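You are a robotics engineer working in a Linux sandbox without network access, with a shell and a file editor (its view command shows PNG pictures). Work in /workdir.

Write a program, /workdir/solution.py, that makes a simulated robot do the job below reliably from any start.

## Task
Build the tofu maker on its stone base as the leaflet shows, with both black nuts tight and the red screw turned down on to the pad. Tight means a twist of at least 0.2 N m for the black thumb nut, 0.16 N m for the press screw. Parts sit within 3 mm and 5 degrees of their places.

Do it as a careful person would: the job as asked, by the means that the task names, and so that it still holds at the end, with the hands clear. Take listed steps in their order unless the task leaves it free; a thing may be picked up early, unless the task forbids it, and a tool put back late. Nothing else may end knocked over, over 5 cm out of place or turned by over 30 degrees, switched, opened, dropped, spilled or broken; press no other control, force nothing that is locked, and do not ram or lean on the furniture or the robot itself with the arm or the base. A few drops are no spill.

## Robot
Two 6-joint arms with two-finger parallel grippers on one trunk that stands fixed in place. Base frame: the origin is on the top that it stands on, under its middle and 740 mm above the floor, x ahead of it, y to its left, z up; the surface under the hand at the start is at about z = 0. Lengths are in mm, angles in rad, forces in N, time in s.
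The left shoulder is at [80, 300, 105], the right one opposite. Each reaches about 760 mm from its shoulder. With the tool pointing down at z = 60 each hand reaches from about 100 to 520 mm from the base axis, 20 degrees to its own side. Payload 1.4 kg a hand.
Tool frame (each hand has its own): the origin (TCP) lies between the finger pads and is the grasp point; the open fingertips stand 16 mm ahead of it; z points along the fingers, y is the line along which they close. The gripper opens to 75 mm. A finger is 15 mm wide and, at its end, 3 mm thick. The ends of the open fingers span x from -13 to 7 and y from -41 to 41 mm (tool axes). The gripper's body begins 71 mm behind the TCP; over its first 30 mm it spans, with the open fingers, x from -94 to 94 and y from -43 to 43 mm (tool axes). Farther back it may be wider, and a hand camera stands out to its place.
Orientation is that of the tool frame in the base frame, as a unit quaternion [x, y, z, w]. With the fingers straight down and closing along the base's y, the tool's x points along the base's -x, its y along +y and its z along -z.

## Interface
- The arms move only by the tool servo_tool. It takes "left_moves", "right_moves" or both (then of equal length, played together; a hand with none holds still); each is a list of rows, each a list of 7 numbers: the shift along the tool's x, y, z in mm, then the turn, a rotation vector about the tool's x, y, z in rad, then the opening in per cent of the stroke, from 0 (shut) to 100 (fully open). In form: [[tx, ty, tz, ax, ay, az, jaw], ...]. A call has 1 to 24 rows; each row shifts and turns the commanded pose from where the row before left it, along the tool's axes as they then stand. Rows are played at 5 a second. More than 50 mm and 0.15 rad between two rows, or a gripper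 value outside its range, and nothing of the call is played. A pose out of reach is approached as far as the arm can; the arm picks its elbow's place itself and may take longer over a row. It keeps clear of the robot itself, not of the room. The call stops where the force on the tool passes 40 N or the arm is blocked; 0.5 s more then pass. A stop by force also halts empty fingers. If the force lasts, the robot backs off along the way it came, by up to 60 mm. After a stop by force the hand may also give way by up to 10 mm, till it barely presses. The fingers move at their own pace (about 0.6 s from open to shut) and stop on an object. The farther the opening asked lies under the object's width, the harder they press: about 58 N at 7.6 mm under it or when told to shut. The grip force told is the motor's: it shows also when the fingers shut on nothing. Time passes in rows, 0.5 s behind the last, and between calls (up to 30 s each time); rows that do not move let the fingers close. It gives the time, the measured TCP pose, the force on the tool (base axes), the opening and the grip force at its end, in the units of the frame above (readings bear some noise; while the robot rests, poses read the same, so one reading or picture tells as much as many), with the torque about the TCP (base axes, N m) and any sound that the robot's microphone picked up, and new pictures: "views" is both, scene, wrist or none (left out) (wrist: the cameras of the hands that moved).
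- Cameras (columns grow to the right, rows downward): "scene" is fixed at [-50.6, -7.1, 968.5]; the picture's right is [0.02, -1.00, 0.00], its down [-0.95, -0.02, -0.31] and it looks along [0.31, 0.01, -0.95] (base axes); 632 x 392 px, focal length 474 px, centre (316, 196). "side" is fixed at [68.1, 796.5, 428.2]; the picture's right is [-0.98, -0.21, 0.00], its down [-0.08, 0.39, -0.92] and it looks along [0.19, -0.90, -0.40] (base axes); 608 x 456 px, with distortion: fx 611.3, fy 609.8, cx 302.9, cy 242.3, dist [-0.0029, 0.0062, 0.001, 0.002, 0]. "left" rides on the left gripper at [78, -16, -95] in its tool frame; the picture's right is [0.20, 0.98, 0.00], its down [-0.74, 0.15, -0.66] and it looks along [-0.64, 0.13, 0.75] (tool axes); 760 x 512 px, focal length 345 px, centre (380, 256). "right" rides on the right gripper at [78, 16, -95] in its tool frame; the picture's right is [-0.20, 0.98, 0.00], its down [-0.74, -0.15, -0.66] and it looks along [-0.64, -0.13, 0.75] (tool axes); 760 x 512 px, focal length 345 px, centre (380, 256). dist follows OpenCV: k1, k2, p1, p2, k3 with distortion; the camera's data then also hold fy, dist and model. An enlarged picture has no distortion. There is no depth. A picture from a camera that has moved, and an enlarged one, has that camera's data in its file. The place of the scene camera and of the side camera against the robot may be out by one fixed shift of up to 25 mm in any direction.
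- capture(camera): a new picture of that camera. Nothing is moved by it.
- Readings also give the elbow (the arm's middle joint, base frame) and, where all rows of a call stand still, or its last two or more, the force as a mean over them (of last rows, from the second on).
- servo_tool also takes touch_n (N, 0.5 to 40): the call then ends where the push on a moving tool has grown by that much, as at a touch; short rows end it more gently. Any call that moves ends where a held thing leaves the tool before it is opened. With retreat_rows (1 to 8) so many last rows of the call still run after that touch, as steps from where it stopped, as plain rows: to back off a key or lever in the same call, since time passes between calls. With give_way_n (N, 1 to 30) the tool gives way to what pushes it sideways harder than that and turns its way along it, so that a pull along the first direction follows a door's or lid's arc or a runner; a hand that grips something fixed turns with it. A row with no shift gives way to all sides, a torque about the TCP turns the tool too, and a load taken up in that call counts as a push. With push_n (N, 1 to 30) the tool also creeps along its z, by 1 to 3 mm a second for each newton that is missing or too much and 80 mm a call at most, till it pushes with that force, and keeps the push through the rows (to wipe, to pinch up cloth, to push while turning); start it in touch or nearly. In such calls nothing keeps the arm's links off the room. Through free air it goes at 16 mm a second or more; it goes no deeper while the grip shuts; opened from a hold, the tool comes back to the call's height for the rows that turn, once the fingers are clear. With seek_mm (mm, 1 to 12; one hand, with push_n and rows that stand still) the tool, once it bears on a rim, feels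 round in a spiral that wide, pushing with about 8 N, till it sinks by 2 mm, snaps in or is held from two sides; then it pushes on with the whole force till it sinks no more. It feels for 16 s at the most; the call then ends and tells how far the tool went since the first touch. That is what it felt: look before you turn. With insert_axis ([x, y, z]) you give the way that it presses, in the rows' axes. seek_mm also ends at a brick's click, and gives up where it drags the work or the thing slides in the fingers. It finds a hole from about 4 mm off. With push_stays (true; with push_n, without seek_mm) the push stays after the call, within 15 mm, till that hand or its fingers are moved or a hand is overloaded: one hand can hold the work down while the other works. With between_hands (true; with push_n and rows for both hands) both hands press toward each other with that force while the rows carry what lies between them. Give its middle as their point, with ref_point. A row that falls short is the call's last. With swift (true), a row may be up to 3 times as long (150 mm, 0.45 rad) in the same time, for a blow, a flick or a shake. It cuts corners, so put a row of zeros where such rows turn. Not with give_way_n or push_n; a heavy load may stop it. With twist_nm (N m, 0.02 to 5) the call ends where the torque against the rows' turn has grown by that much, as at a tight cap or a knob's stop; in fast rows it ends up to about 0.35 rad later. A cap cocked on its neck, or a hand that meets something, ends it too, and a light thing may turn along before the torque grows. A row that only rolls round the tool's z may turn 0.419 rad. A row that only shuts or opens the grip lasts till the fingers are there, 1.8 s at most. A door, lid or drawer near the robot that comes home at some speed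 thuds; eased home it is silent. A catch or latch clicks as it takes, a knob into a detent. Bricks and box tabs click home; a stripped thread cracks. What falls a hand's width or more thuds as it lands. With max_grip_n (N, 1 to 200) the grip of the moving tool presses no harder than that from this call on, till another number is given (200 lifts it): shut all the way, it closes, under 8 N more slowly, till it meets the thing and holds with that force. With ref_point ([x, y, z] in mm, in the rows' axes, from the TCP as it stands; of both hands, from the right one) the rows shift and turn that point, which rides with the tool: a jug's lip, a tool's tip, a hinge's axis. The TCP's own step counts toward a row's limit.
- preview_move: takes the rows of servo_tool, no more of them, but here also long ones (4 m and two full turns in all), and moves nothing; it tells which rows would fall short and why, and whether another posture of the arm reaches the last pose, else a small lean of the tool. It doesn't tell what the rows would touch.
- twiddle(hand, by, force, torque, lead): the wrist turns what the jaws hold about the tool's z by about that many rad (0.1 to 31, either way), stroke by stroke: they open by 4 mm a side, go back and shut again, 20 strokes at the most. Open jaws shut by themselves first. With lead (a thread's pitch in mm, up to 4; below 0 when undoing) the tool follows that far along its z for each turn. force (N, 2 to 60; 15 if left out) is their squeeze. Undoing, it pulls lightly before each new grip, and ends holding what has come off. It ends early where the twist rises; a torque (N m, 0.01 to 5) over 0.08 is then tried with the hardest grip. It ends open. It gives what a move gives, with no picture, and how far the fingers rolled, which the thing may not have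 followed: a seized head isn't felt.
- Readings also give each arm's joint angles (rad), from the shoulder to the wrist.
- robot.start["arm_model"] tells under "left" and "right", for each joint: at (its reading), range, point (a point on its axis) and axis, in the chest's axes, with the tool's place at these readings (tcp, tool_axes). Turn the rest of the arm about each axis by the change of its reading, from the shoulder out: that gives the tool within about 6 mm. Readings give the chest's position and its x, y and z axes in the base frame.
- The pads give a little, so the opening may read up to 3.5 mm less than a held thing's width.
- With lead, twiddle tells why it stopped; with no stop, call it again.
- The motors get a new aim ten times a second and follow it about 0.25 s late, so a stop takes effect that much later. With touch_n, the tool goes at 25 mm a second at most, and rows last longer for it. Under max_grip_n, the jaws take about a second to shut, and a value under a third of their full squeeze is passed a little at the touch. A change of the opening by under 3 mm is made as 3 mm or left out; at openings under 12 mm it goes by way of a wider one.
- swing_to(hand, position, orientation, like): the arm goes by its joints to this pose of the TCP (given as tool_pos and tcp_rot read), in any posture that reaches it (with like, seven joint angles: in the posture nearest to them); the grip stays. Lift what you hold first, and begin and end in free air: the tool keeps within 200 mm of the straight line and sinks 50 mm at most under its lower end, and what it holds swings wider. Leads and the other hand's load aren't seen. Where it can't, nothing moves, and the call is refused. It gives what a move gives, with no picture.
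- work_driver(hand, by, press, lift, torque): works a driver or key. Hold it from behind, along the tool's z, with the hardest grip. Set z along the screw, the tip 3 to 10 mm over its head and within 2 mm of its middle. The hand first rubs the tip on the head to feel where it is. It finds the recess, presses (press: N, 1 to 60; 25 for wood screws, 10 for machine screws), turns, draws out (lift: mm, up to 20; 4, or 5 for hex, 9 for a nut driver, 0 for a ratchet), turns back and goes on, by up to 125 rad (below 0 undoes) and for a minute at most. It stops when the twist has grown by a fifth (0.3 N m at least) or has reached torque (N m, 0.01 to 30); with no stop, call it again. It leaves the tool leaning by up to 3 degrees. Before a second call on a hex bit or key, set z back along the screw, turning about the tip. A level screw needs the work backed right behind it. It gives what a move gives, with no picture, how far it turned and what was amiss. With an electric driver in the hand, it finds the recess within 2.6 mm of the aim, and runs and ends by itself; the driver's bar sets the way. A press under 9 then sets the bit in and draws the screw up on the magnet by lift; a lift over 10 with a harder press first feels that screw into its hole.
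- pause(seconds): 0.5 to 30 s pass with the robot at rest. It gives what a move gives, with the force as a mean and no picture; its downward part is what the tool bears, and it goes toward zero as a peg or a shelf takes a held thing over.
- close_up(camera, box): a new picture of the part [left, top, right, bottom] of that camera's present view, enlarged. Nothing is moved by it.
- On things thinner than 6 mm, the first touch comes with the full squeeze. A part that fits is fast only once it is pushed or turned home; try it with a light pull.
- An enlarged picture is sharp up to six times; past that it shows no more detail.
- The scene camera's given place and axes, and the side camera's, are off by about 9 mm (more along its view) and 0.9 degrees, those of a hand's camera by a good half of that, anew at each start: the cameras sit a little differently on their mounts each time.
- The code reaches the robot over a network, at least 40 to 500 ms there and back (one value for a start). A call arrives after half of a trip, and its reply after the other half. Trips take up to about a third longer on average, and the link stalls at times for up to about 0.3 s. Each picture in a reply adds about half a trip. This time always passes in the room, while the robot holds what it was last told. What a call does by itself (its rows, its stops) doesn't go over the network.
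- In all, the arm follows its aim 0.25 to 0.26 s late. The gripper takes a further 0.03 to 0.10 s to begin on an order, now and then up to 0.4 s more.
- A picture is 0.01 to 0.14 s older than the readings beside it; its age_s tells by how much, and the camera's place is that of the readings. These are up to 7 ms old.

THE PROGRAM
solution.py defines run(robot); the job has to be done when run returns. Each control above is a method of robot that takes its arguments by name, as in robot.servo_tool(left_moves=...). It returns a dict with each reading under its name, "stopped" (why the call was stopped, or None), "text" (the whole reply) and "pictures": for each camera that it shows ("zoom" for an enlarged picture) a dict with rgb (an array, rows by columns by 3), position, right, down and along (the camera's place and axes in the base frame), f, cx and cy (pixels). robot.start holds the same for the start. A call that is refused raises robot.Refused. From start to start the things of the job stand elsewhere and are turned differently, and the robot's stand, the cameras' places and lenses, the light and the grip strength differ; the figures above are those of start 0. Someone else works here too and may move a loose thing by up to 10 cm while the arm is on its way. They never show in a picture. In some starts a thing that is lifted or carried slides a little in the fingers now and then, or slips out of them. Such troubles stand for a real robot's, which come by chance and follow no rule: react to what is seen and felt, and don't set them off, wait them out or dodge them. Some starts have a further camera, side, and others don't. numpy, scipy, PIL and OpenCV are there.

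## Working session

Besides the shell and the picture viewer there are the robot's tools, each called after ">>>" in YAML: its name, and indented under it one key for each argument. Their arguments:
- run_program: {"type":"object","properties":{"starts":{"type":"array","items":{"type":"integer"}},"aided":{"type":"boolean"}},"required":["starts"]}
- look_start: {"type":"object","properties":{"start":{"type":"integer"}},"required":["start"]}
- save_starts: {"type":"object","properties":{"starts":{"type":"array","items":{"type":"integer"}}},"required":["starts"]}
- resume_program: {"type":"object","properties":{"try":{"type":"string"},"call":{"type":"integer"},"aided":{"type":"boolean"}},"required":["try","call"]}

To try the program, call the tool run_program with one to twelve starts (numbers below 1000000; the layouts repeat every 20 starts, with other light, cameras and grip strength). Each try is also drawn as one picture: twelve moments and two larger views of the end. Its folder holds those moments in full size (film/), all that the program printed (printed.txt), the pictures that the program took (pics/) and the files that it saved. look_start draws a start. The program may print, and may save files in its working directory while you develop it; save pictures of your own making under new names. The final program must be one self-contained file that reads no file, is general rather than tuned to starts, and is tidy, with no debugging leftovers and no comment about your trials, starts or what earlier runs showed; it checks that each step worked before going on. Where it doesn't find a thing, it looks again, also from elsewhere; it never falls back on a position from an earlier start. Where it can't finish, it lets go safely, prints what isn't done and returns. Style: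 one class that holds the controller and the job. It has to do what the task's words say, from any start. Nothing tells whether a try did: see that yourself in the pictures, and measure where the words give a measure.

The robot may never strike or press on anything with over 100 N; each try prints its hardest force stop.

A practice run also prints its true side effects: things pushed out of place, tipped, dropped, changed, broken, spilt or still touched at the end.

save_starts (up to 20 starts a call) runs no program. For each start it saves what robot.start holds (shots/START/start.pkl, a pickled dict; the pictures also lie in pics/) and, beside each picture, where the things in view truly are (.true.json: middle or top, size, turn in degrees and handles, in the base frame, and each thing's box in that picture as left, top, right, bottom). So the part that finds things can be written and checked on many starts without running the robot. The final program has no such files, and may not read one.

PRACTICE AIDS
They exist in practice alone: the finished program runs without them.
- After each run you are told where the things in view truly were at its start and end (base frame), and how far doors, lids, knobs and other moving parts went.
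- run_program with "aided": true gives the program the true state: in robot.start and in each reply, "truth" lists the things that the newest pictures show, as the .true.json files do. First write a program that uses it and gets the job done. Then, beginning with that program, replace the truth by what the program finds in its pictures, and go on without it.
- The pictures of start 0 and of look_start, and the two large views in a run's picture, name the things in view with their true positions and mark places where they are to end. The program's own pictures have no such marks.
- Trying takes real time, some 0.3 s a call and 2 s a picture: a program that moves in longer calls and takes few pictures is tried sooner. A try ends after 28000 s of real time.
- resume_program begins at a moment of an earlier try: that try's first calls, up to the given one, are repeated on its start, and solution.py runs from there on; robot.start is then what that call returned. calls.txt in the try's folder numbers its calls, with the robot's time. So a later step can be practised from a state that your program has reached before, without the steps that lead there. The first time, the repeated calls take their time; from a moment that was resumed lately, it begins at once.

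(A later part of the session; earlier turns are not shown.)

```bash
cd /workdir && cat src/g_core*
```

```text
# ---------------------------------------------------------------- the controller and the job

EVERY_WAY = range(0, 360, 15)


def holding(width, height, entry, spins=(0, 180), leans=(0, 10, 20, 35), shifts=(0,), free_at=0, home=4, gape=14, stir=10):
    """How a part is held and set in: its width, the TCP's height in it, how high over its place it first meets
    something, the turns that it looks the same after, the hand's leans and shifts along it, how high over its place it
    is let go, under what height nothing can hold it up any more, how far the fingers open to let it go, and how
    widely it may be slid about on what holds it up."""
    grips = [(0.05 * abs(lean - leans[0]) + 0.02 * abs(shift - shifts[0]), hand_pose((shift, 0, height), 0, lean * DEG))
             for lean in leans for shift in shifts]
    return SimpleNamespace(width=width, entry=entry, grips=grips, free_at=free_at, home=home, gape=gape, stir=stir,
                           spins=[flat_pose(0, 0, 0, spin * DEG) for spin in spins])


HOLDS = {"plate": holding(60, 20, 9, leans=(0, -10, -18, 10, 30), shifts=(0, -12, -22)),
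         "long wall": holding(12, 53, 12, leans=(0, 10, 20, 35, -10, -20), shifts=(0, 20, -20), home=4.5),
         "short wall": holding(12, 58, 60, leans=(15, 22, 30), shifts=(0, -10), free_at=4, home=7.5, gape=6, stir=4),
         "board": holding(22, 32, 12, home=5),
         "pad": holding(28, 20, 8, EVERY_WAY),
         "beam": holding(30, 20, 34, leans=(15, 22, 30, 37), shifts=(0, -30, 30, -60)),
         "nut": holding(25.5, 22, 14, EVERY_WAY, (30, 22, 40), (-5,), free_at=7, home=11),
         "screw": holding(39, 66, 34, range(0, 360, 60), (35, 28, 21, 43, 51), (-3,), free_at=9.5, home=14)}

# A thread's pitch, the squeeze (N) that runs it down, and the twist (N m) that it is tightened to.
THREADS = {"nut": SimpleNamespace(pitch=1.25, squeeze=25, tight=0.35),
           "screw": SimpleNamespace(pitch=3.0, squeeze=12, tight=0.32)}

KIT = ["base", "beam", "board", "plate", "long wall", "long wall", "short wall", "short wall", "screw", "pad", "nut", "nut"]

# Where on the table parts are looked for, and the spots that the hands look at when one is not found.
WORKSPACE = ((60, -380), (560, 430))
LOOKOUTS = [(300, 320), (340, 140), (190, 140), (200, -40), (400, -60), (300, -250), (450, 130), (190, -180)]
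PARKS = {hand: hand_pose((290, side * 370, 225), side * 10 * DEG, 22 * DEG) for hand, side in (("left", 1), ("right", -1))}

# The share of a thing's edges that a picture must show: to go on believing in it, and to take it as found.
SEEN, FOUND = 0.42, 0.56
MAST = new_frame(np.eye(4), None, hull_shape(box_corners((-55, -55, 0), (55, 55, 100)), box_corners((-80, -30, 0), (30, 30, 400))))
LEVEL = spread(3, 3, 0.2, 0.3, 0.3, 2)
ON_TABLE = spread(0.15, 0.15, 0.02, 0.02, 0.02, 0.08)
IN_HAND = spread(0.4, 0.1, 0.4, 0.15, 0.6, 0.15)


class Trouble(Exception):
    """A step cannot be finished."""


class TofuBuilder:
    def __init__(self, robot):
        self.robot = robot
        self.cov = np.zeros((0, 0))
        self.draws = np.random.default_rng(0)
        self.things = []
        self.holders = []
        self.fences = []
        self.extent = np.zeros(3)
        self.arms = [new_arm(robot.start, hand) for hand in ("left", "right")]
        self.left, self.right = self.arms
        for arm in self.arms:
            self.enrol(arm, np.diag(ERROR_SIGMA ** 2))
        self.scene = new_frame(camera_pose(robot.start["pictures"]["scene"]))
        self.enrol(self.scene, spread(11, 11, 15, 0.7, 0.7, 0.7))
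        self.note(robot.start)

    # ------------------------------------------------------------ what is believed
    # One Kalman filter holds the arms' errors, the scene camera's pose and the poses of all things.

    def enrol(self, owner, cov):
        owner.block = slice(len(self.cov), len(self.cov) + len(cov))
        self.cov = block_diag(self.cov, cov)

    def loosen(self, owner, cov):
        self.cov[owner.block, owner.block] += cov

    def add_thing(self, kind, place, cov):
        thing = new_frame(place, None, SHAPES[kind], 0.5)
        vars(thing).update(kind=kind, placed=False, share=0.0, misses=0, fall=None, checked=False, levels=[0.0])
        self.enrol(thing, cov)
        self.things.append(thing)
        return thing

    def named(self, kind, placed=None):
        return [thing for thing in self.things if thing.kind == kind and placed in (None, thing.placed)]

    def relocate(self, thing, place, cov, parent=None):
        """Starts a thing's estimate afresh."""
        thing.local, thing.parent = place, parent
        self.cov[thing.block, :] = self.cov[:, thing.block] = 0
        self.loosen(thing, cov)

    def tie(self, thing, place, play):
        """Starts a thing's estimate afresh at a place on the base, which holds it there within some play."""
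        base = self.named("base")[0]
        effect = carrier(inverse(base.local) @ place)
        thing.local = place
        self.cov[thing.block, :] = effect @ self.cov[base.block, :]
        self.cov[:, thing.block] = self.cov[:, base.block] @ effect.T
        self.loosen(thing, play)

    def note(self, reply):
        """Takes in the readings of a reply."""
        for arm in self.arms:
            read = read_joints(reply, arm.hand)
            angles = solve_joints(arm.linkage, read_pose(reply, arm.hand), read)
            angles = read if angles is None else angles
            change = angles - arm.angles
            arm.angles, arm.way = angles, np.clip(arm.way + change / (0.12 * DEG), -1, 1)
            kept = np.ones(len(arm.error))
            kept[PLAY] = np.exp(-np.abs(change) / (2 * DEG) - 0.15 * (np.abs(change).max() > 1e-5))
            self.cov[arm.block, :] *= kept[:, None]
            self.cov[:, arm.block] *= kept
            self.loosen(arm, np.diag((1 - kept ** 2) * ERROR_SIGMA ** 2 + np.abs(change).max() * ERROR_DRIFT ** 2))
            set_error(arm, arm.error * kept)
            arm.opening = reply[arm.hand + "_opening"]
            arm.force, arm.torque = (np.array(reply[arm.hand + key]) for key in ("_wrist_force", "_ft_torque"))
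            for finger, side in zip(arm.fingers, (1, -1)):
                finger.local = pose(Y * side * arm.opening / 2)

    def view_of(self, picture, camera):
        return new_view(picture, camera, [part for arm in self.arms for part in arm.fingers + [arm.palm]])

    def effect_on(self, frames):
        """How the frames' poses change with the filter's state."""
        effect = np.zeros((6 * len(frames), len(self.cov)))
        for i, frame in enumerate(frames):
            arm = next((arm for arm in self.arms if arm.tool is frame), None)
            effect[6 * i:6 * i + 6, (arm or frame).block] = error_effect(arm) if arm else np.eye(6)
        return effect

    def match(self, views, bodies, eye, start, search=0.0, widest=10):
        """The best fit of bodies to views from a start; with search, also from that many sigmas off. Changes nothing."""
        frames, blockers = [eye] + bodies, self.things
        homes = [frame.local for frame in frames]
        effect = self.effect_on(frames)
        prior = effect @ self.cov @ effect.T + 1e-10 * np.eye(len(effect))
        best = None
        others = likely_steps(views[0], bodies, blockers, frames, prior * search ** 2, self.draws) if search else []
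        for start in [start] + others:
            for frame, home, step in zip(frames, homes, np.resize(start, (len(frames), 6))):
                frame.local = nudged(home, step)
            cov = fit(views, bodies, blockers, frames, prior, 4 if start.any() else widest, homes)
            shares, amounts = np.array([support(look_for(views, [body], blockers, 3)) for body in bodies]).T
            moved = np.concatenate([between(home, frame.local) for home, frame in zip(homes, frames)])
            merit = np.sqrt(amounts) @ np.maximum(shares - 0.3, 0) - 0.02 * moved @ np.linalg.solve(prior, moved)
            if best is None or merit > best.merit:
                best = SimpleNamespace(merit=merit, shares=shares, amounts=amounts, moved=moved, cov=cov,
                                       prior=prior, effect=effect)
        for frame, home in zip(frames, homes):
            frame.local = home
        return best

    def observe(self, views, widest=10):
        """Fits the things to one camera's views and updates the belief; gives the things that are where expected."""
        eye = views[0].frame.parent or views[0].frame
        lying = [thing for thing in self.things if thing.parent is None and thing.fall is None]
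        bodies = [thing for thing in lying if sum(outline(view, thing, self.things).weight.sum() for view in views) > 4]
        for thing in lying:
            thing.share = 0.0
            self.loosen(thing, ON_TABLE)
        if not bodies:
            return []
        found = self.match(views, bodies, eye, np.zeros(6), 0, widest)
        unsure = np.sqrt(np.diag(found.prior)[3:6]).max() > 1 * DEG
        if unsure or np.average(found.shares, weights=found.amounts + 1e-6) < 0.55:
            found = self.match(views, bodies, eye, found.moved, 1.2 if unsure else 2.5)
        if eye is not self.scene and found.shares.max() > FOUND:
            for body, share in zip(bodies, found.shares):
                body.misses = 0 if share > SEEN else body.misses + (share < 0.25)
        while True:
            for body, share in zip(bodies, found.shares):
                body.share = share
            if found.shares.min() >= SEEN:
                break
            keep = found.shares >= min(SEEN, found.shares.min() + 0.15)
            bodies = [body for body, kept in zip(bodies, keep) if kept]
            if not bodies:
                return []
            found = self.match(views, bodies, eye, found.moved.reshape(-1, 6)[np.r_[True, keep]])
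        gain = np.linalg.solve(found.prior, found.effect @ self.cov).T
        self.cov += gain @ (found.cov - found.prior) @ gain.T
        self.cov = (self.cov + self.cov.T) / 2
        self.correct(gain @ found.moved)
        return bodies

    def trial_fit(self, views, thing, start, prior, widest=10):
        """How well a thing alone fits views from a start, and where. Changes nothing."""
        home, thing.local = thing.local, start
        blockers = [body for body in self.things if body is not thing] + [thing]
        cov = fit(views, [thing], blockers, [thing], prior, widest)
        share, amount = support(look_for(views, [thing], blockers, 3))
        place, thing.local = thing.local, home
        return SimpleNamespace(share=share, amount=amount, place=place, cov=cov)

    def track(self, arm):
        """Fits what a hand holds to its newest picture; searches farther where it has slid in the fingers."""
        thing = arm.held
        best = self.trial_fit([arm.view], thing, thing.local, thing.slack + carried(IN_HAND, thing.local))
        if best.share < thing.usual - 0.07:
            prior = carried(spread(3, 0.5, 3, 1, 4, 1), thing.local)
            slides = [pose((x, 0, z), turn(Y * tip * DEG)) for x in (-7, 0, 7) for z in (-6, 0, 6, 12) for tip in (-10, 0, 10)]
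            slid = max((self.trial_fit([arm.view], thing, slide @ thing.local, prior) for slide in slides), key=lambda t: t.share)
            best = slid if slid.share > max(best.share + 0.04, FOUND) else best
        if best.share >= SEEN:
            thing.local, thing.slack = best.place, best.cov
        thing.share = best.share
        thing.usual += 0.5 * (max(thing.share, 0.6) - thing.usual)

    def correct(self, step):
        for frame in self.things + [self.scene]:
            frame.local = nudged(frame.local, step[frame.block])
        for arm in self.arms:
            set_error(arm, arm.error + step[arm.block])

    def calibrate(self, arm):
        """Finds how the hand camera sits on its mount, from the open fingers in its first picture."""
        views = [new_view(self.robot.start["pictures"][arm.hand], arm.camera)]
        mount, prior = arm.camera.local, spread(4, 4, 8, 0.35, 0.35, 0.35)
        trials = []
        for shift in [np.zeros(3)] + [way * axis for axis in np.diag([5.0, 5, 10]) for way in (1, -1)]:
            arm.camera.local = nudged(mount, np.r_[shift, 0, 0, 0])
            fit(views, arm.fingers, [], [arm.camera], prior, 12, [mount])
            trials.append((support(look_for(views, arm.fingers, [], 3))[0], arm.camera.local))
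        share, arm.camera.local = max(trials, key=lambda trial: trial[0])
        if share < SEEN:
            raise Trouble("the %s camera does not show the fingers" % arm.hand)

    # ------------------------------------------------------------ moving

    def play(self, arm, aims, rest=0, look=False, **options):
        """Sends joint aims to the robot as rows, then rest rows that stand still; tells whether the twist stopped it."""
        poses = [arm.command]
        for aim in aims:
            goal = arm.command if aim is None else forward(arm.linkage, aim)[0]
            poses += straight(poses[-1], goal, 45.0, 0.145)
        poses += poses[-1:] * rest
        rows = [[*map(float, between(a, b)), float(100 * arm.jaw / STROKE)] for a, b in zip(poses, poses[1:])]
        for first in range(0, len(rows), 24):
            last = min(first + 24, len(rows))
            views = {"views": "wrist"} if look and last == len(rows) else {}
            reply = self.robot.servo_tool(**{arm.hand + "_moves": rows[first:last]}, **views, **options)
            arm.command = poses[last]
            self.note(reply)
            stopped = reply["stopped"] or ("out of reach" if "approached as far as" in reply["text"] else None)
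            if stopped:
                arm.command = read_pose(reply, arm.hand)
                if "the measured one" not in reply["text"]:
                    arm.command = nearest_on(poses[first:last + 1], arm.command)
            if arm.held and ("left the tool" in reply["text"] or arm.opening < HOLDS[arm.held.kind].width - 6):
                raise Trouble("the %s slipped out of the %s hand" % (self.release(arm, 60).kind, arm.hand))
            if stopped and "twist_nm" in options and "torque" in stopped:
                return True
            if stopped:
                raise Trouble("the %s arm was stopped: %s" % (arm.hand, stopped))
        if look:
            arm.view = self.view_of(reply["pictures"][arm.hand], arm.camera)
            if arm.held:
                self.track(arm)
            self.observe([arm.view])
        return False

    def release(self, arm, fall):
        """Notes that what a hand held is free, and may have fallen that far; gives the thing."""
        thing, arm.held = arm.held, None
        self.relocate(thing, world(thing), spread(3, 3, 3, 3, 3, 3))
        thing.fall = fall
        return thing

    def follow(self, arm, path, pace=30.0, look=False, free=True):
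        """Moves along a path of joint readings. In free air, learns how far the joints rest from their aims."""
        start = arm.angles
        aims = aims_for(arm, paced(arm, path, pace))
        self.play(arm, aims, rest=1 if look else 0, look=look)
        if free:
            learn_lag(arm, start, aims[-1], path[-1] - path[-2])

    def glide(self, arm, goal, pace=20.0, **options):
        """Moves the tool straight to a true pose."""
        path = path_through(arm, straight(arm.tool.local, goal), arm.angles)
        if path is None:
            raise Trouble("a pose is out of the %s arm's reach" % arm.hand)
        self.follow(arm, path, pace, **options)

    def look(self, arm):
        self.play(arm, [], rest=1, look=True)

    def set_jaw(self, arm, opening, rest=1, **options):
        arm.jaw = opening
        self.play(arm, [], rest=1 + rest, **options)

    # ------------------------------------------------------------ keeping clear

    def clearance(self, arm, angles, opening, skip=None, load=None, limit=30.0, floor=-99.0):
        """How near hand, wrist and load come to anything, the arm's own foot and a floor included, up to the limit."""
        T = true_pose(arm, angles)
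        parts = [(finger.shape, T @ pose(Y * side * opening / 2)) for finger, side in zip(arm.fingers, (1, -1))]
        parts += [(PALM, T), (arm.lens.shape, T)] + ([(load.shape, T @ load.local)] if load else [])
        joints = apply(arm.foot, forward(arm.linkage, angles)[1])
        limbs = np.vstack([np.linspace(joints[2], joints[3], 7), joints[4:]])
        skins = [apply(place, shape.skin) for shape, place in parts]
        skin, foot = np.vstack(skins), joints[0] * (1, 1, 0)
        limit = min(limit, np.vstack(skins[2:])[:, 2].min(), skin[:, 2].min() - floor,
                    distance_to_line(skin, foot, foot + Z * joints[1, 2]) - 64, distance_to_line(skin, *joints[1:3]) - 50)
        for body in self.things + self.holders + self.fences + [MAST]:
            if body.parent is None and body is not skip:
                limit = distance_to(body.shape, apply(inverse(body.local), limbs), limit + 45) - 45
                for shape, place in parts:
                    limit = distance_between(body.shape, body.local, shape, place, limit)
        return limit

    def lifted(self, arm, place, height, near):
        """The readings with the tool straight above a pose, leaning outward no more than it has to."""
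        outward = unit((place[:3, 3] - arm.linkage.point[0]) * (1, 1, 0))
        for margin in (min(3 * DEG, joint_room(arm, near) - 0.3 * DEG), 0.0):
            for lean in np.arange(0, 60, 4) * DEG:
                goal = pose((*place[:2, 3], height), turn(cross(outward, Z) * lean) @ place[:3, :3])
                angles = angles_for(arm, goal, near, margin)
                if angles is not None:
                    return angles
        return None

    def rise(self, arm, angles, height):
        """The path straight up from a posture, or None."""
        place, path = true_pose(arm, angles), [angles]
        for level in np.arange(height, place[2, 3] + 5, -20.0)[::-1]:
            path.append(self.lifted(arm, place, level, path[-1]))
            if path[-1] is None:
                return None
        return path

    def lift(self, arm, by, look=False):
        path = self.rise(arm, arm.angles, arm.tool.local[2, 3] + by)
        if path is None:
            raise Trouble("the %s hand cannot rise" % arm.hand)
        self.follow(arm, np.array(path), 10, look)

    def floor(self):
        """The height that a hand keeps above on its way: that of the tallest thing whose place may be unknown."""
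        known = any(np.trace(self.cov[base.block, base.block][:2, :2]) < 8 ** 2 for base in self.named("base"))
        return 70.0 if known else POST_TOP + 8

    def route(self, arm, goal, opening):
        """The three legs of a clear way to the goal readings: up, across and down, as low as can be; or None."""
        ends = [true_pose(arm, angles)[2, 3] for angles in (arm.angles, goal)]
        best = (-np.inf, None)
        for height in [0] + list(np.arange(max(ends), 340, 25.0)):
            up, down = self.rise(arm, arm.angles, height), self.rise(arm, goal, height)
            if up and down:
                count = int(np.abs(down[-1] - up[-1]).max() / (2.5 * DEG)) + 2
                across = list(np.linspace(up[-1], down[-1], count))
                least = 18.0
                for angles in across[::-1]:
                    least = self.clearance(arm, angles, opening, None, arm.held, least, self.floor())
                    if least < best[0] + 1:
                        break
                if least >= best[0] + 1:
                    best = (least, (up, across, down[::-1]))
                if least >= 17:
                    break
        return best[1] if best[0] >= 3 else None

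    def go(self, arm, goal, jaw=None, look=False):
        """Goes to a true pose by a clear way, setting the fingers once it has risen."""
        angles, jaw = angles_for(arm, goal), arm.jaw if jaw is None else jaw
        if angles is None:
            raise Trouble("a pose is out of the %s arm's reach" % arm.hand)
        legs = self.route(arm, angles, max(arm.opening, jaw))
        if legs is None and goal is not PARKS[arm.hand]:
            self.park(arm)
            legs = self.route(arm, angles, max(arm.opening, jaw))
        if legs is None:
            raise Trouble("the %s arm finds no clear way" % arm.hand)
        for leg, last in zip(legs, (False, len(legs[2]) < 2, True)):
            if len(leg) > 1:
                self.follow(arm, np.array([arm.angles] + leg[1:]), 25.0 if arm.held else 35.0, look and last)
            arm.jaw = jaw

    def park(self, arm):
        if np.linalg.norm(PARKS[arm.hand][:3, 3] - arm.tool.local[:3, 3]) > 40:
            self.go(arm, PARKS[arm.hand])

    def travel(self, arm, goal, jaw=None):
        """Parks the other hand, goes to a true pose and looks."""
        self.park(self.right if arm is self.left else self.left)
        self.go(arm, goal, jaw, look=True)
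```

```bash
cd /workdir && cat src/i_handle*
```

```text
    # ------------------------------------------------------------ choosing holds

    def cost_at(self, arm, tool, opening, thing, rises, bound):
        """How cramped the hand and its joints are at heights above a pose; infinite where that passes a bound."""
        path = [None]
        for rise in rises:
            path.append(angles_for(arm, shifted(tool, Z * rise), path[-1], 2.5 * DEG))
            if path[-1] is None:
                return np.inf
        cost = 15 * DEG / min(joint_room(arm, angles) for angles in path[1:])
        for angles in path[1:]:
            room = self.clearance(arm, angles, opening, thing, None, 14.0) if cost < bound else 0
            if room < 1.5:
                return np.inf
            cost += 12 / room - 12 / 14
        return cost

    def ways_to_hold(self, arm, thing, place, grips, final=False):
        """For each of the grips that will do with a thing at a place: the least cost, and the turn and opening for it."""
        spec, ways = HOLDS[thing.kind], {}
        rises = np.linspace(spec.free_at + 1, spec.entry + 8, 4) if final else (1, 12, 25, 50)
        for gape in [spec.gape - 2] if final else [18, 9]:
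            opening = min(STROKE, spec.width + gape)
            for k in [k for k in grips if k not in ways]:
                least, (awkward, grip) = np.inf, spec.grips[k]
                for spin in spec.spins:
                    cost = self.cost_at(arm, place @ spin @ grip, opening, thing, rises, least)
                    if cost < least:
                        least = cost
                        ways[k] = SimpleNamespace(cost=cost + awkward / 2 + 3 * (gape == 9), spin=spin, opening=opening)
        return ways

    def best_hold(self, thing, takes, puts):
        """The best grip among those that do both for taking and for putting, or None."""
        holds = [SimpleNamespace(cost=takes[k].cost + puts[k].cost, grip=HOLDS[thing.kind].grips[k][1], take=takes[k].spin,
                                 put=puts[k].spin, opening=takes[k].opening) for k in takes if k in puts]
        return min(holds, key=lambda hold: hold.cost, default=None)

    def free_spots(self, thing):
        """Poses on the bare table between the hands, the roomiest and nearest first."""
        spots = []
        yaws = np.arange(0, 180, 30) * DEG if len(HOLDS[thing.kind].spins) == 2 else [0.0]
        for x, y, yaw in itertools.product(range(150, 421, 20), range(-160, 141, 20), yaws):
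            spot, room = flat_pose(x, y, 0, yaw), 40.0
            for body in self.things + self.holders + self.fences + [MAST]:
                if body is not thing and room > 12:
                    room = distance_between(body.shape, body.local, thing.shape, spot, room)
            if room > 12:
                spots.append((np.hypot(x - 60, abs(y) + 300) / 100 + max(200 - x, 0) / 30 + 20 / room, spot))
        return sorted(spots, key=lambda entry: entry[0])

    def plan_ferry(self, thing, puts):
        """The arm, spot and hold that best bring a thing to where the left hand can take it on."""
        every, plans = range(len(HOLDS[thing.kind].grips)), []
        bringers = [(arm, self.ways_to_hold(arm, thing, thing.local, every)) for arm in self.arms]
        bringers = [(arm, takes) for arm, takes in bringers if takes]
        for cost, spot in self.free_spots(thing)[:200] if bringers and puts else []:
            taking = self.best_hold(thing, self.ways_to_hold(self.left, thing, spot, puts), puts)
            for arm, takes in bringers if taking else []:
                bringing = self.best_hold(thing, takes, self.ways_to_hold(arm, thing, spot, takes))
                if bringing:
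                    plans.append(SimpleNamespace(cost=cost + taking.cost + bringing.cost, arm=arm, spot=spot, hold=bringing))
            if len(plans) >= 12:
                break
        return min(plans, key=lambda plan: plan.cost, default=None)

    # ------------------------------------------------------------ picking and placing

    def steer(self, arm, wanted, within, tries=3):
        """Looks and corrects till the tool is near the pose that wanted() gives: within (level mm, upright mm, deg).
        Gives how many times that it is still off."""
        for attempt in range(tries + 1):
            miss = gap(arm.tool.local, wanted())
            off = (np.array([np.hypot(*miss[:2]), abs(miss[2]), np.linalg.norm(miss[3:]) / DEG]) / within).max()
            if off < 1 or attempt == tries:
                return off
            self.glide(arm, wanted(), 12, look=True)

    def pick(self, arm, thing, hold):
        """Takes a thing and lifts it."""
        def over(rise):
            return shifted(thing.local @ hold.take @ hold.grip, Z * rise)

        self.travel(arm, over(50), hold.opening)
        self.confirm(thing, SEEN if thing.checked else FOUND)
        self.steer(arm, partial(over, 25), (3, 4, 2))
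        self.confirm(thing, SEEN if thing.checked else FOUND)
        if self.steer(arm, partial(over, 0), (2, 2, 1.5), 5) > 2:
            thing.fall = 0
            raise Trouble("the fingers do not get down round the " + thing.kind)
        self.set_jaw(arm, 0, rest=2, max_grip_n=200)
        if not -4.5 < arm.opening - HOLDS[thing.kind].width < 5:
            self.set_jaw(arm, hold.opening, rest=2)
            thing.fall = 0
            raise Trouble("the fingers do not close on the " + thing.kind)
        thing.origin, thing.checked, thing.levels = thing.local @ hold.take, False, [0.0, thing.local[2, 3]]
        slide = between(np.eye(4), inverse(arm.tool.local) @ thing.origin @ hold.grip) * (1, 0, 1, 0, 1, 0)
        in_hand = nudged(np.eye(4), slide) @ inverse(hold.grip)
        self.relocate(thing, in_hand, ON_TABLE, arm.tool)
        thing.slack, thing.usual = carried(spread(1.2, 0.5, 1.2, 1, 2, 1), in_hand), 0.75
        arm.held = thing
        self.lift(arm, 35, look=True)

    def tool_for(self, arm, goal, rise=0.0):
        """The tool's pose that brings what it holds to a goal, or that far above it."""
        return shifted(goal @ inverse(arm.held.local), Z * rise)

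    def offset_from(self, arm, goal):
        return world(arm.held)[:3, 3] - goal[:3, 3]

    def relax(self, arm):
        """Takes the strain off the arm where it stands."""
        self.play(arm, [slack_aim(arm, arm.angles)], rest=1)

    def let_go(self, arm, gape, fall):
        """Opens the fingers and rises; what was held may sink by so much. Gives the thing."""
        self.relax(arm)
        thing = self.release(arm, fall)
        self.set_jaw(arm, min(STROKE, arm.opening + gape), rest=2)
        self.lift(arm, 30)
        return thing

    def sink(self, arm, goal, end):
        """Lowers what is held in short steps till it is that high over its goal or rests on something."""
        heights = [np.inf, np.inf, self.offset_from(arm, goal)[2]]
        while end + 0.5 < heights[-1] < heights[-3] - 2.5:
            self.glide(arm, self.tool_for(arm, goal, max(heights[-1] - 4.5, end - 3)), 3, free=False)
            heights.append(self.offset_from(arm, goal)[2])

    def bear(self, arm, goal, shifts, load):
        """Aims what is held at level shifts from its goal, bearing down on whatever holds it up with a load (N)."""
        centre = self.tool_for(arm, goal, self.offset_from(arm, goal)[2])
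        path = path_through(arm, [shifted(centre, np.r_[shift, 0]) for shift in shifts], arm.angles)
        if path is None:
            raise Trouble("a pose is out of the %s arm's reach" % arm.hand)
        self.play(arm, aims_for(arm, path[1:] + strain(arm, world(arm.held)[:3, 3], -Z * load)))

    def work_in(self, arm, goal, home, widest):
        """Slides what is held round widening circles about its goal; tells whether it sank on the way."""
        aim, level = np.split(self.offset_from(arm, goal()), [2])
        centre, radius, spots, angle = np.zeros(2), 4.0, [], np.arctan2(-aim[1], -aim[0]) - np.pi / 4
        while radius <= widest:
            angles = angle + np.arange(7) * np.pi / 12
            arc = centre + radius * np.c_[np.cos(angles), np.sin(angles)]
            arc += np.maximum(1 - np.arange(7) / 4, 0)[:, None] * (aim - arc[0])
            self.bear(arm, goal(), arc[1:], 3.0)
            aim, angle, offset = arc[-1], angles[-1], self.offset_from(arm, goal())
            log("   stir", radius, centre, aim, d6(gap(goal(), world(arm.held))), arm.force)
            spots.append(offset[:2])
            if offset[2] < max(home, level - 5):
                return True
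            if len(spots) == 4:
                centre, radius, spots = np.clip(centre - 1.3 * np.mean(spots, axis=0), -7, 7), radius + 1.5, []
                self.look(arm)
        return False

    def lower(self, arm, goal, entry, end, home):
        """Lowers what is held from above the height entry to the height end over the place that goal() gives. It is in
        once it is under the height home."""
        if arm.held.kind not in THREADS:
            arm.held.levels.append(goal()[2, 3])
        self.travel(arm, self.tool_for(arm, goal(), entry + 14))
        if SLAB_TOP - 5 < goal()[2, 3] < SLAB_TOP + 5:
            self.confirm(self.named("base")[0], 0.3)
        widest, height, dodge = HOLDS[arm.held.kind].stir, entry, np.zeros(6)
        for _ in range(40 // widest):
            self.steer(arm, lambda: self.tool_for(arm, nudged(goal(), dodge), height + 4), (1.2, 2.5, 1))
            for _ in range(8):
                self.sink(arm, nudged(goal(), dodge), end)
                self.look(arm)
                log("   sunk", d6(gap(goal(), world(arm.held))), arm.force)
                if self.offset_from(arm, goal())[2] < home:
                    return
                if not self.work_in(arm, goal, home, widest):
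                    break
            height = self.offset_from(arm, goal())[2] + 2
            dodge = self.draws.uniform(-1, 1, 6) * (1.5, 0.5, 0, 0, 2 * DEG, 0.3 * DEG)
            self.glide(arm, self.tool_for(arm, goal(), height + 8), 8, look=True)
            if any(thing.placed and thing.misses >= 3 for thing in self.things):
                break
        raise Trouble("the %s does not go in" % arm.held.kind)

    def stand_down(self, arm, place, entry=3):
        """Sets what is held at a place where it stands free."""
        self.lower(arm, lambda: place, entry, 0, 4)
        self.inspect(self.let_go(arm, 14, 1))

    def put_back(self, arm):
        origin = arm.held.origin
        self.stand_down(arm, origin, HOLDS[arm.held.kind].entry if origin[2, 3] > 3 else 3)

    def fetch(self, thing, goal):
        """Takes a thing with a hand that can set it at a goal; gives the arm and the hold. The left hand does that
        unless it cannot, by way of a spot on the table if need be."""
        for arm in self.arms:
            place = self.facing(arm, goal, 0, 0) if thing.kind in THREADS else goal
            puts = self.ways_to_hold(arm, thing, place, range(len(HOLDS[thing.kind].grips)), final=True)
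            hold = self.best_hold(thing, self.ways_to_hold(arm, thing, thing.local, puts), puts)
            ferry = self.plan_ferry(thing, puts) if hold is None and arm is self.left and thing.kind != "screw" else None
            if ferry:
                log("ferry", ferry.arm.hand, ferry.spot[:2, 3], round(yaw_of(ferry.spot) / DEG), round(ferry.cost, 1))
                self.pick(ferry.arm, thing, ferry.hold)
                self.stand_down(ferry.arm, ferry.spot @ ferry.hold.put)
                self.confirm(thing, SEEN)
                hold = self.best_hold(thing, self.ways_to_hold(arm, thing, thing.local, puts), puts)
            if hold:
                log("hold", thing.kind, round(hold.cost, 1), hold.grip[:3, 3], round(np.arcsin(hold.grip[0, 2]) / DEG), hold.opening)
                self.pick(arm, thing, hold)
                return arm, hold
        thing.fall = 0
        raise Trouble("no hand can get at the " + thing.kind)

    @staticmethod
    def sits(actual, kind, place, within=2.6):
        """Tells whether a pose of a part is at a place, by so many mm and a few degrees."""
        misses = [gap(place @ spin, actual) for spin in HOLDS[kind].spins[:2]]
        if len(HOLDS[kind].spins) > 2:
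            misses = [np.r_[misses[0][:3], cross(Z, actual[:3, 2])]]
        return any(max(np.hypot(*miss[:2]), abs(miss[2])) < within and np.linalg.norm(miss[3:]) < 4 * DEG for miss in misses)

    def set_in(self, thing, place):
        """Fetches a part, sets it at the place that place() gives, and checks that it sits there."""
        if self.sits(thing.local, thing.kind, place()):
            return
        arm, hold = self.fetch(thing, place())
        spec, put = HOLDS[thing.kind], hold.put
        self.lower(arm, lambda: place() @ put, spec.entry, spec.free_at, spec.home)
        for _ in range(2):
            offset = self.offset_from(arm, place())
            if np.hypot(*offset[:2]) > 1.2:
                self.glide(arm, self.tool_for(arm, place() @ put, offset[2]), 3, free=False)
        view = self.inspect(self.let_go(arm, spec.gape, max(self.offset_from(arm, place())[2], 0) + 1))
        log("SET", thing.kind, d6(gap(place() @ put, thing.local)))
        if view is None or not self.sits(thing.local, thing.kind, place()):
            raise Trouble("the %s does not sit in its place" % thing.kind)
        self.tie(thing, place() @ put, spread(0.7, 0.7, 0.2, 0.3, 0.15, 0.5))
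        self.observe([view], 3)
```

```bash
cd /workdir && cat src/j_turn* src/k_job* src/z_run* && cat tmp/devjob.py tmp/ed.py
```

```text
    # ------------------------------------------------------------ screwing
    # The wrist cannot point straight down at this height, so the leaning hand swings round the thread's axis.

    def facing(self, arm, seat, height, angle):
        """A threaded part's pose at a height over its seat, turned by an angle from the way that the arm reaches out."""
        out = seat[:3, 3] - arm.linkage.point[0]
        return flat_pose(*(seat[:3, 3] + Z * height), np.arctan2(out[1], out[0]) + angle)

    def widest_swing(self, arm, seat, height, grip, choices):
        """The first of the angles (deg) to which the hand can swing either way."""
        for angle in np.array(choices) * DEG:
            if all(angles_for(arm, self.facing(arm, seat, height, way * angle) @ grip) is not None for way in (1, -1)):
                return angle
        raise Trouble("the %s hand has no room to turn" % arm.hand)

    def swing(self, arm, start, grip, by, sink=0.0, load=0.0, **options):
        """Sets the jaws, then turns the hand about the upright axis of a pose as it sinks; tells if the twist stopped it."""
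        count = int(abs(by) / 0.125) + 1
        steps = [start @ flat_pose(0, 0, -sink * s, by * s) @ grip for s in np.arange(1, count + 1) / count]
        path = path_through(arm, steps, arm.angles)
        if path is None:
            raise Trouble("a pose is out of the %s arm's reach" % arm.hand)
        stopped = self.play(arm, [None] + aims_for(arm, path[1:] + strain(arm, start[:3, 3], -Z * load)), **options)
        log("swing", round(by / DEG), stopped, d6(gap(steps[-1], arm.tool.local)), arm.force, arm.torque.round(2).tolist(), arm.opening, self.robot.last["t"])
        return stopped

    def holds_fast(self, arm):
        """Tells whether what is in the hand stays down under a light pull."""
        height, point = arm.tool.local[2, 3], world(arm.held)[:3, 3]
        self.play(arm, [slack_aim(arm, arm.angles) + strain(arm, point, Z * pull) for pull in (0, 2.5, 5, 7)], rest=1)
        self.relax(arm)
        log("pull", arm.tool.local[2, 3] - height, arm.force)
        return arm.tool.local[2, 3] - height < 2.5

    def start_thread(self, arm, seat):
        """Sets what is held on its thread and turns it till that holds it; then leaves it to the thread."""
        spec = HOLDS[arm.held.kind]
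        for _ in range(3):
            first = self.widest_swing(arm, seat(), spec.entry + 16, inverse(arm.held.local), range(60, 0, -10)) - 5 * DEG
            self.lower(arm, lambda: self.facing(arm, seat(), 0, first), spec.entry, spec.free_at, spec.home)
            height, grip = self.offset_from(arm, seat())[2], inverse(arm.held.local)
            last = self.widest_swing(arm, seat(), height, grip, (60, 45, 30, 15))
            self.swing(arm, self.facing(arm, seat(), height, first), grip, -first - last, load=3.0, look=True)
            if self.holds_fast(arm):
                return self.inspect(self.let_go(arm, spec.gape, 1))
        raise Trouble("the %s does not take on its thread" % arm.held.kind)

    def regrip(self, arm, thing, seat, grip, most, look=False):
        """Opens the fingers and swings them back round a part, lobe by lobe, up to an angle; gives that angle."""
        ahead = self.facing(arm, seat, max(thing.local[2, 3] - seat[2, 3], 0), 0)
        now = wrap(yaw_of(arm.tool.local @ inverse(grip)) - yaw_of(ahead))
        by = min((most + 8 * DEG - now) // (60 * DEG) * 60 * DEG, most - now)
        arm.jaw = HOLDS[thing.kind].width + 16
        self.swing(arm, ahead @ flat_pose(0, 0, 0, now), grip, by)
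        wanted = ahead @ flat_pose(0, 0, 0, now + by) @ grip
        miss = gap(arm.tool.local, wanted)[:3]
        arm.command = shifted(arm.command, -0.6 * miss)
        if look or np.linalg.norm(miss) > 2:
            self.glide(arm, wanted, 5, look=look, free=False)
        return now + by

    def run_down(self, arm, thing, seat, grip, free):
        """Turns a started part in light strokes till it meets its seat; adds the twists read as it ran to free."""
        thread = THREADS[thing.kind]
        for count in range(50):
            half = self.widest_swing(arm, seat(), max(thing.local[2, 3] - seat()[2, 3], 0), grip, (60, 45, 30))
            first = self.regrip(arm, thing, seat(), grip, half, look=count % 3 == 0)
            height = max(thing.local[2, 3] - seat()[2, 3], 0)
            start, arm.jaw = self.facing(arm, seat(), height, first), 0
            stopped = self.swing(arm, start, grip, -first - half, min(height, thread.pitch * (first + half) / (2 * np.pi)),
                                 max_grip_n=thread.squeeze, twist_nm=0.15)
            if not -4.5 < arm.opening - HOLDS[thing.kind].width < 5:
                raise Trouble("the fingers do not close on the " + thing.kind)
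            yaw = yaw_of(arm.tool.local @ inverse(grip))
            height = max(height - thread.pitch * wrap(yaw_of(start) - yaw) / (2 * np.pi), 0)
            thing.local = flat_pose(*(seat()[:3, 3] + Z * height), yaw)
            self.loosen(thing, spread(0.1, 0.1, 0.3, 0.1, 0.1, 3))
            if stopped or height < 0.3 and count % 6 == 5:
                return
            free.append(arm.torque[2])
        raise Trouble("the %s does not run down" % thing.kind)

    def tighten(self, arm, thing, seat, grip, free):
        """Turns a seated part on in small steps; tells whether it took its twist. Free is the reading with no twist."""
        tight = THREADS[thing.kind].tight
        self.regrip(arm, thing, seat(), grip, 55 * DEG, look=True)
        self.set_jaw(arm, 0, max_grip_n=200)
        aim, start, twists = solve_joints(arm.linkage, arm.command, arm.angles), arm.angles, [0.0]
        about, held = thing.local[:3, 3], arm.tool.local
        for angle in np.arange(1.5, 60, 1.5) * DEG:
            angles = angles_for(arm, pose(about, turn(-Z * angle)) @ pose(-about) @ held, start)
            if angles is None:
                break
            self.play(arm, [aim + angles - start], rest=2)
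            twists.append(arm.torque[2] - free)
            if twists[-1] > tight:
                self.play(arm, [], rest=2)
                twists.append(arm.torque[2] - free)
            log("tight", round(angle / DEG, 1), d6(gap(held, arm.tool.local)), arm.force, np.round(twists[-2:], 2).tolist(), arm.opening)
            if min(twists[-2:]) > tight:
                return True
        return False

    def on_thread(self, thing, seat):
        offset = thing.local[:3, 3] - seat[:3, 3]
        return thing.fall is None and np.hypot(*offset[:2]) < 4 and -4 < offset[2] < HOLDS[thing.kind].home

    def screw_on(self, thing, seat):
        """Fetches a threaded part unless it is on its thread, turns it down to the seat that seat() gives, and tightens it."""
        arm, spec = self.left, HOLDS[thing.kind]
        grip, free = spec.grips[0][1], []
        if not self.on_thread(thing, seat()):
            self.start_thread(self.fetch(thing, seat())[0], seat)
        if not self.on_thread(thing, seat()):
            raise Trouble("the %s is not on its thread" % thing.kind)
        height = thing.local[2, 3] - seat()[2, 3]
        angle = wrap(yaw_of(thing.local) - yaw_of(self.facing(arm, seat(), 0, 0)), 60 * DEG)
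        self.relocate(thing, self.facing(arm, seat(), height, angle), spread(0.5, 0.5, 1, 0.1, 0.1, 3))
        self.travel(arm, self.facing(arm, seat(), height + 35, angle) @ grip, spec.width + 16)
        self.steer(arm, lambda: self.facing(arm, seat(), height + 20, angle) @ grip, (3, 4, 2))
        self.steer(arm, lambda: self.facing(arm, seat(), height, angle) @ grip, (2, 2, 2))
        try:
            for _ in range(5):
                self.run_down(arm, thing, seat, grip, free)
                if self.tighten(arm, thing, seat, grip, np.median(free or [0.1])):
                    break
            else:
                raise Trouble("the %s does not come tight" % thing.kind)
        finally:
            thing.fall, thing.levels = 0, [seat()[2, 3]]
            self.relax(arm)
            self.set_jaw(arm, spec.width + 16, rest=2)
            self.lift(arm, 30)
        self.inspect(thing)
        log("SET", thing.kind, thing.local[:3, 3] - seat()[:3, 3])
        if thing.fall is not None or not self.sits(thing.local, thing.kind, seat(), 3):
            raise Trouble("the %s is not down on its seat" % thing.kind)

    # ------------------------------------------------------------ the job

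    def on_base(self, x, y, z, yaw=0.0):
        return self.named("base")[0].local @ flat_pose(x, y, z, yaw)

    def over_base(self, thing, point=(0, 0, 0)):
        """Where a point of a thing lies in the base's frame."""
        return apply(inverse(self.on_base(0, 0, 0)) @ world(thing), point)

    def plate_place(self):
        return self.on_base(0, 0, SLAB_TOP)

    def long_wall_place(self, side):
        """Midway between plate and rail, and in line with the other long wall."""
        others = [self.over_base(wall)[0] for wall in self.named("long wall", True)]
        plate = self.over_base(self.named("plate")[0])
        return self.on_base(np.clip(sum(others[:1]), -1, 1), side * LONG_WALL_Y + np.clip(plate[1], -1, 1) / 2, SLAB_TOP)

    def short_wall_place(self, end):
        """Across the notches of both long walls."""
        notches = [max((self.over_base(wall, (way * SHORT_WALL_X, 0, 45)) for way in (1, -1)), key=lambda p: end * p[0])
                   for wall in self.named("long wall")]
        middle, across = np.mean(notches, axis=0), notches[0] - notches[1]
        return self.on_base(*middle[:2], SLAB_TOP, np.arctan2(across[1], across[0]))

    def board_place(self):
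        """As near to the base's middle as the walls allow."""
        middle = np.array([np.mean([self.over_base(wall, Z * 55)[axis] for wall in self.named(kind)])
                           for axis, kind in enumerate(("short wall", "long wall"))])
        return self.on_base(*(middle - np.clip(middle, -0.7, 0.7)), SLAB_TOP + WALL_HEIGHT - 12)

    def pad_place(self):
        return self.on_base(*self.over_base(self.named("board")[0], Z * 32)[:2], SLAB_TOP + WALL_HEIGHT + 20)

    def beam_place(self):
        return self.on_base(0, 0, SHOULDER)

    def nut_place(self, end):
        return self.on_base(end * POST_X, 0, SHOULDER + 20)

    def screw_place(self):
        return self.on_base(*self.over_base(self.named("beam")[0], Z * 20)[:2], SLAB_TOP + WALL_HEIGHT + 36)

    def steps(self):
        """The leaflet's steps in their order: a kind of part, and what gives its place."""
        return [("plate", self.plate_place),
                ("long wall", partial(self.long_wall_place, 1)), ("long wall", partial(self.long_wall_place, -1)),
                ("short wall", partial(self.short_wall_place, 1)), ("short wall", partial(self.short_wall_place, -1)),
                ("board", self.board_place), ("pad", self.pad_place), ("beam", self.beam_place),
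                ("nut", partial(self.nut_place, 1)), ("nut", partial(self.nut_place, -1)), ("screw", self.screw_place)]

    def next_step(self):
        for kind, place in self.steps():
            if not any(np.linalg.norm(thing.local[:3, 3] - place()[:3, 3]) < 15 for thing in self.named(kind, True)):
                return kind, place
        return None

    def install(self, kind, place):
        thing = min(self.named(kind, False), key=lambda thing: np.linalg.norm(thing.local[:3, 3] - place()[:3, 3]))
        (self.screw_on if kind in THREADS else self.set_in)(thing, place)
        thing.placed = True

    def advance(self):
        """Does the first step that is not done; tells whether there was one."""
        self.take_stock()
        step = self.next_step()
        if step:
            self.install(*step)
        return bool(step)

    def persist(self, action, tries=8):
        """Does an action, beginning it anew after each mishap."""
        for left in reversed(range(tries)):
            try:
                return action()
            except (Trouble, self.robot.Refused) as trouble:
                log("TROUBLE", self.robot.n, trouble)
                print("%s; %s" % (trouble, "trying again" if left else "giving up"))
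        raise Trouble("too many mishaps")

    def withdraw(self):
        """Sets down whatever is held and takes the hands clear."""
        for arm in self.arms:
            if arm.held:
                self.put_back(arm)
            self.park(arm)

    def build(self):
        try:
            for arm in self.arms:
                self.calibrate(arm)
            self.persist(self.survey, 3)
            if all(self.persist(self.advance) for _ in range(2 * len(KIT))):
                raise Trouble("parts keep coming out of their places")
            print("The tofu maker is built.")
        except Trouble as trouble:
            undone = self.missing() + [thing.kind for thing in self.things if not thing.placed]
            print("Not done (%s): %s." % (trouble, ", ".join(kind for kind in undone if kind != "base")))
        with suppress(Trouble):
            self.persist(self.withdraw, 3)


def run(robot):
    TofuBuilder(robot).build()


# ======================= dev only
import pickle, time, traceback
np.set_printoptions(precision=1,suppress=True,linewidth=170)
NAMES={'tofu maker base':'base','drain plate':'plate','long mould wall':'long wall','short mould wall':'short wall','pressing board':'board','pressure pad':'pad','cross beam':'beam','black thumb nut':'nut','press screw':'screw'}
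SHORT={'base':'B','plate':'P','long wall':'L','short wall':'S','board':'Bd','pad':'Pd','beam':'Bm','nut':'N','screw':'Sc'}
def d6(v): return np.r_[v[:3],v[3:]/DEG]
LOG=[None]; SAVE=[True]
def log(*a):
    if LOG[0] is None: LOG[0]=open('log.txt','w')
    print(*a,file=LOG[0],flush=True)
def overlay(view,bodies,blockers,scale=1):
    im=cv2.resize(view.rgb[...,::-1],None,fx=scale,fy=scale,interpolation=cv2.INTER_CUBIC).copy()
    for b in bodies:
        s=outline(view,b,blockers)
        for p,a,l,lb in zip(s.pixel,s.along,s.length,s.limb):
            q=[tuple((((p+k*a*min(l,14)*0.25)+0.5)*scale*16-8).astype(int).tolist()) for k in(-1,1)]
            cv2.line(im,q[0],q[1],(0,255,0) if lb else (255,255,0),1,cv2.LINE_AA,4)
    return im
def bare(r):
    return dict(r,pictures={c:{k:v for k,v in p.items() if k!='rgb'} for c,p in r.get('pictures',{}).items()})
class Counting:
    def __init__(s,r):
        s._r=r; s.n=0; s.start=r.start; s.Refused=r.Refused; s.last=r.start; s.truth=r.start.get('truth')
        s.f=open('rec.pkl','wb') if SAVE[0] else None
        if s.f: pickle.dump(('start',{},bare(r.start)),s.f)
    def __getattr__(s,k):
        f=getattr(s._r,k)
        def g(**kw):
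            s.n+=1
            try: r=f(**kw)
            except s.Refused as e:
                if s.f: pickle.dump((k,kw,str(e)),s.f); s.f.flush()
                raise
            if s.f: pickle.dump((k,kw,bare(r)),s.f); s.f.flush()
            if 't' in r: s.last=r
            if r.get('truth'): s.truth=r['truth']
            extra=[l for l in r.get('text','').split('\n') if l and not l.startswith(('t:','left_','right_','chest','left joints','right joints','taken'))]
            if extra and k=='servo_tool': log(f'  #{s.n} TEXT',extra)
            return r
        return g
class Dev(TofuBuilder):
    def __init__(s,robot):
        super().__init__(Counting(robot))
    def from_truth(s):
        for t in s.robot.start['truth']:
            if t['name'] in NAMES:
                k=NAMES[t['name']]
                s.add_thing(k,flat_pose(*t['centre'][:2],t['foot_top_z'][0],t['yaw']*DEG),spread(1,1,1,3,3,3) if k=='screw' else spread(1,1,.6,.8,.3,1) if 'wall' in k else spread(1,1,.05,.03,.03,1))
    def err(s,b):
        T=world(b); ts=[t for t in s.robot.truth or [] if NAMES.get(t['name'])==b.kind]
        if not ts: return ''
        c=apply(T,(b.shape.skin.min(0)+b.shape.skin.max(0))/2)
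        t=min(ts,key=lambda t:np.linalg.norm(c[:2]-t['centre'][:2])); z=apply(T,b.shape.skin)[:,2].min()
        return '(%.0f %.0f %.0f%s)'%(*(c[:2]-t['centre'][:2]),z-t['foot_top_z'][0],' tilt%s'%t['tilt'] if t.get('tilt') else '')
    def observe(s,views,*a,**k):
        t0=time.process_time(); r=super().observe(views,*a,**k)
        if SAVE[0]: cv2.imwrite(f'o{s.robot.n:04d}.jpg',overlay(views[0],s.things,s.things))
        log(f'  #{s.robot.n} t={s.robot.last["t"]} cpu{time.process_time()-t0:.1f} seen',' '.join(f"{SHORT[b.kind]}{int(b.share*100)}{s.err(b) if any(b is x for x in r) else '!'}" for b in s.things if b.share and b.parent is None))
        return r
    def track(s,arm):
        h=arm.held.local; super().track(arm); d=d6(between(np.eye(4),arm.held.local@inverse(h)))
        log(f'  #{s.robot.n} held {arm.held.kind} {arm.held.share:.2f} op {arm.opening} grip {s.robot.last[arm.hand+"_grip_force"]}',d,s.err(arm.held),'SLID' if np.abs(d).max()>3 else '')
    def pick(s,arm,thing,hold):
        log('PICK',arm.hand,thing.kind,thing.local[:3,3]); return super().pick(arm,thing,hold)
    def follow(s,arm,path,*a,**k):
        r=super().follow(arm,path,*a,**k)
        log(f'#{s.robot.n} {arm.hand} at',arm.tool.local[:3,3],'miss',d6(gap(arm.tool.local,true_pose(arm,path[-1]))),'F',arm.force)
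        return r
    def discover(s,view):
        t0=time.process_time(); super().discover(view); log('DISCOVER cpu %.1f missing'%(time.process_time()-t0),s.missing())
    def advance(s):
        if SAVE[0]: s.dump('s%04d'%s.robot.n)
        return super().advance()
    def install(s,kind,place):
        log('INSTALL',kind,'call',s.robot.n,'t',s.robot.last['t'],'cpu %.0f'%time.process_time())
        return super().install(kind,place)
    def dump(s,name):
        r=s.robot; s.robot=None; v=[(a,a.__dict__.pop('view',None)) for a in s.arms]
        sh=[(t,t.shape) for t in s.things]
        for t,_ in sh: t.shape=None
        pickle.dump(dict({k:v for k,v in s.__dict__.items() if not callable(v)},calls=r.n),open(name+'.pkl','wb')); s.robot=r
        for t,x in sh: t.shape=x
        for a,x in v: a.view=x
    def load(s,f):
        r=s.robot; s.__dict__.update(pickle.load(open(f,'rb'))); s.robot=r; s.left,s.right=s.arms; r.n=s.calls
        for a in s.arms: vars(a).setdefault('lag',LAG_START); vars(a).setdefault('lag_cov',np.diag(LAG_SIGMA**2))
        for t in s.things: t.shape=SHAPES[t.kind]; vars(t).setdefault('levels',[0.])
    def carry_on(s):
        s.survey=lambda:None; s.calibrate=lambda a:None
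        s.build()
def sub(p,old,new,n=1):
    s=open(p).read(); assert old in s,(p,old); open(p,'w').write(s.replace(old,new) if n==0 else s.replace(old,new,n))
def span(p,a,b,new):
    s=open(p).read(); i=s.index(a); j=s.index(b,i) if b else len(s); open(p,'w').write(s[:i]+new+s[j:])
A,B,C,D,E,F,G,H,I,J,K=['/workdir/src/'+n+'.py' for n in 'a_math b_shape c_parts d_fit e_arm f_find g_core h_find i_handle j_turn k_job'.split()]
DEV='/workdir/tmp/devjob.py'
```

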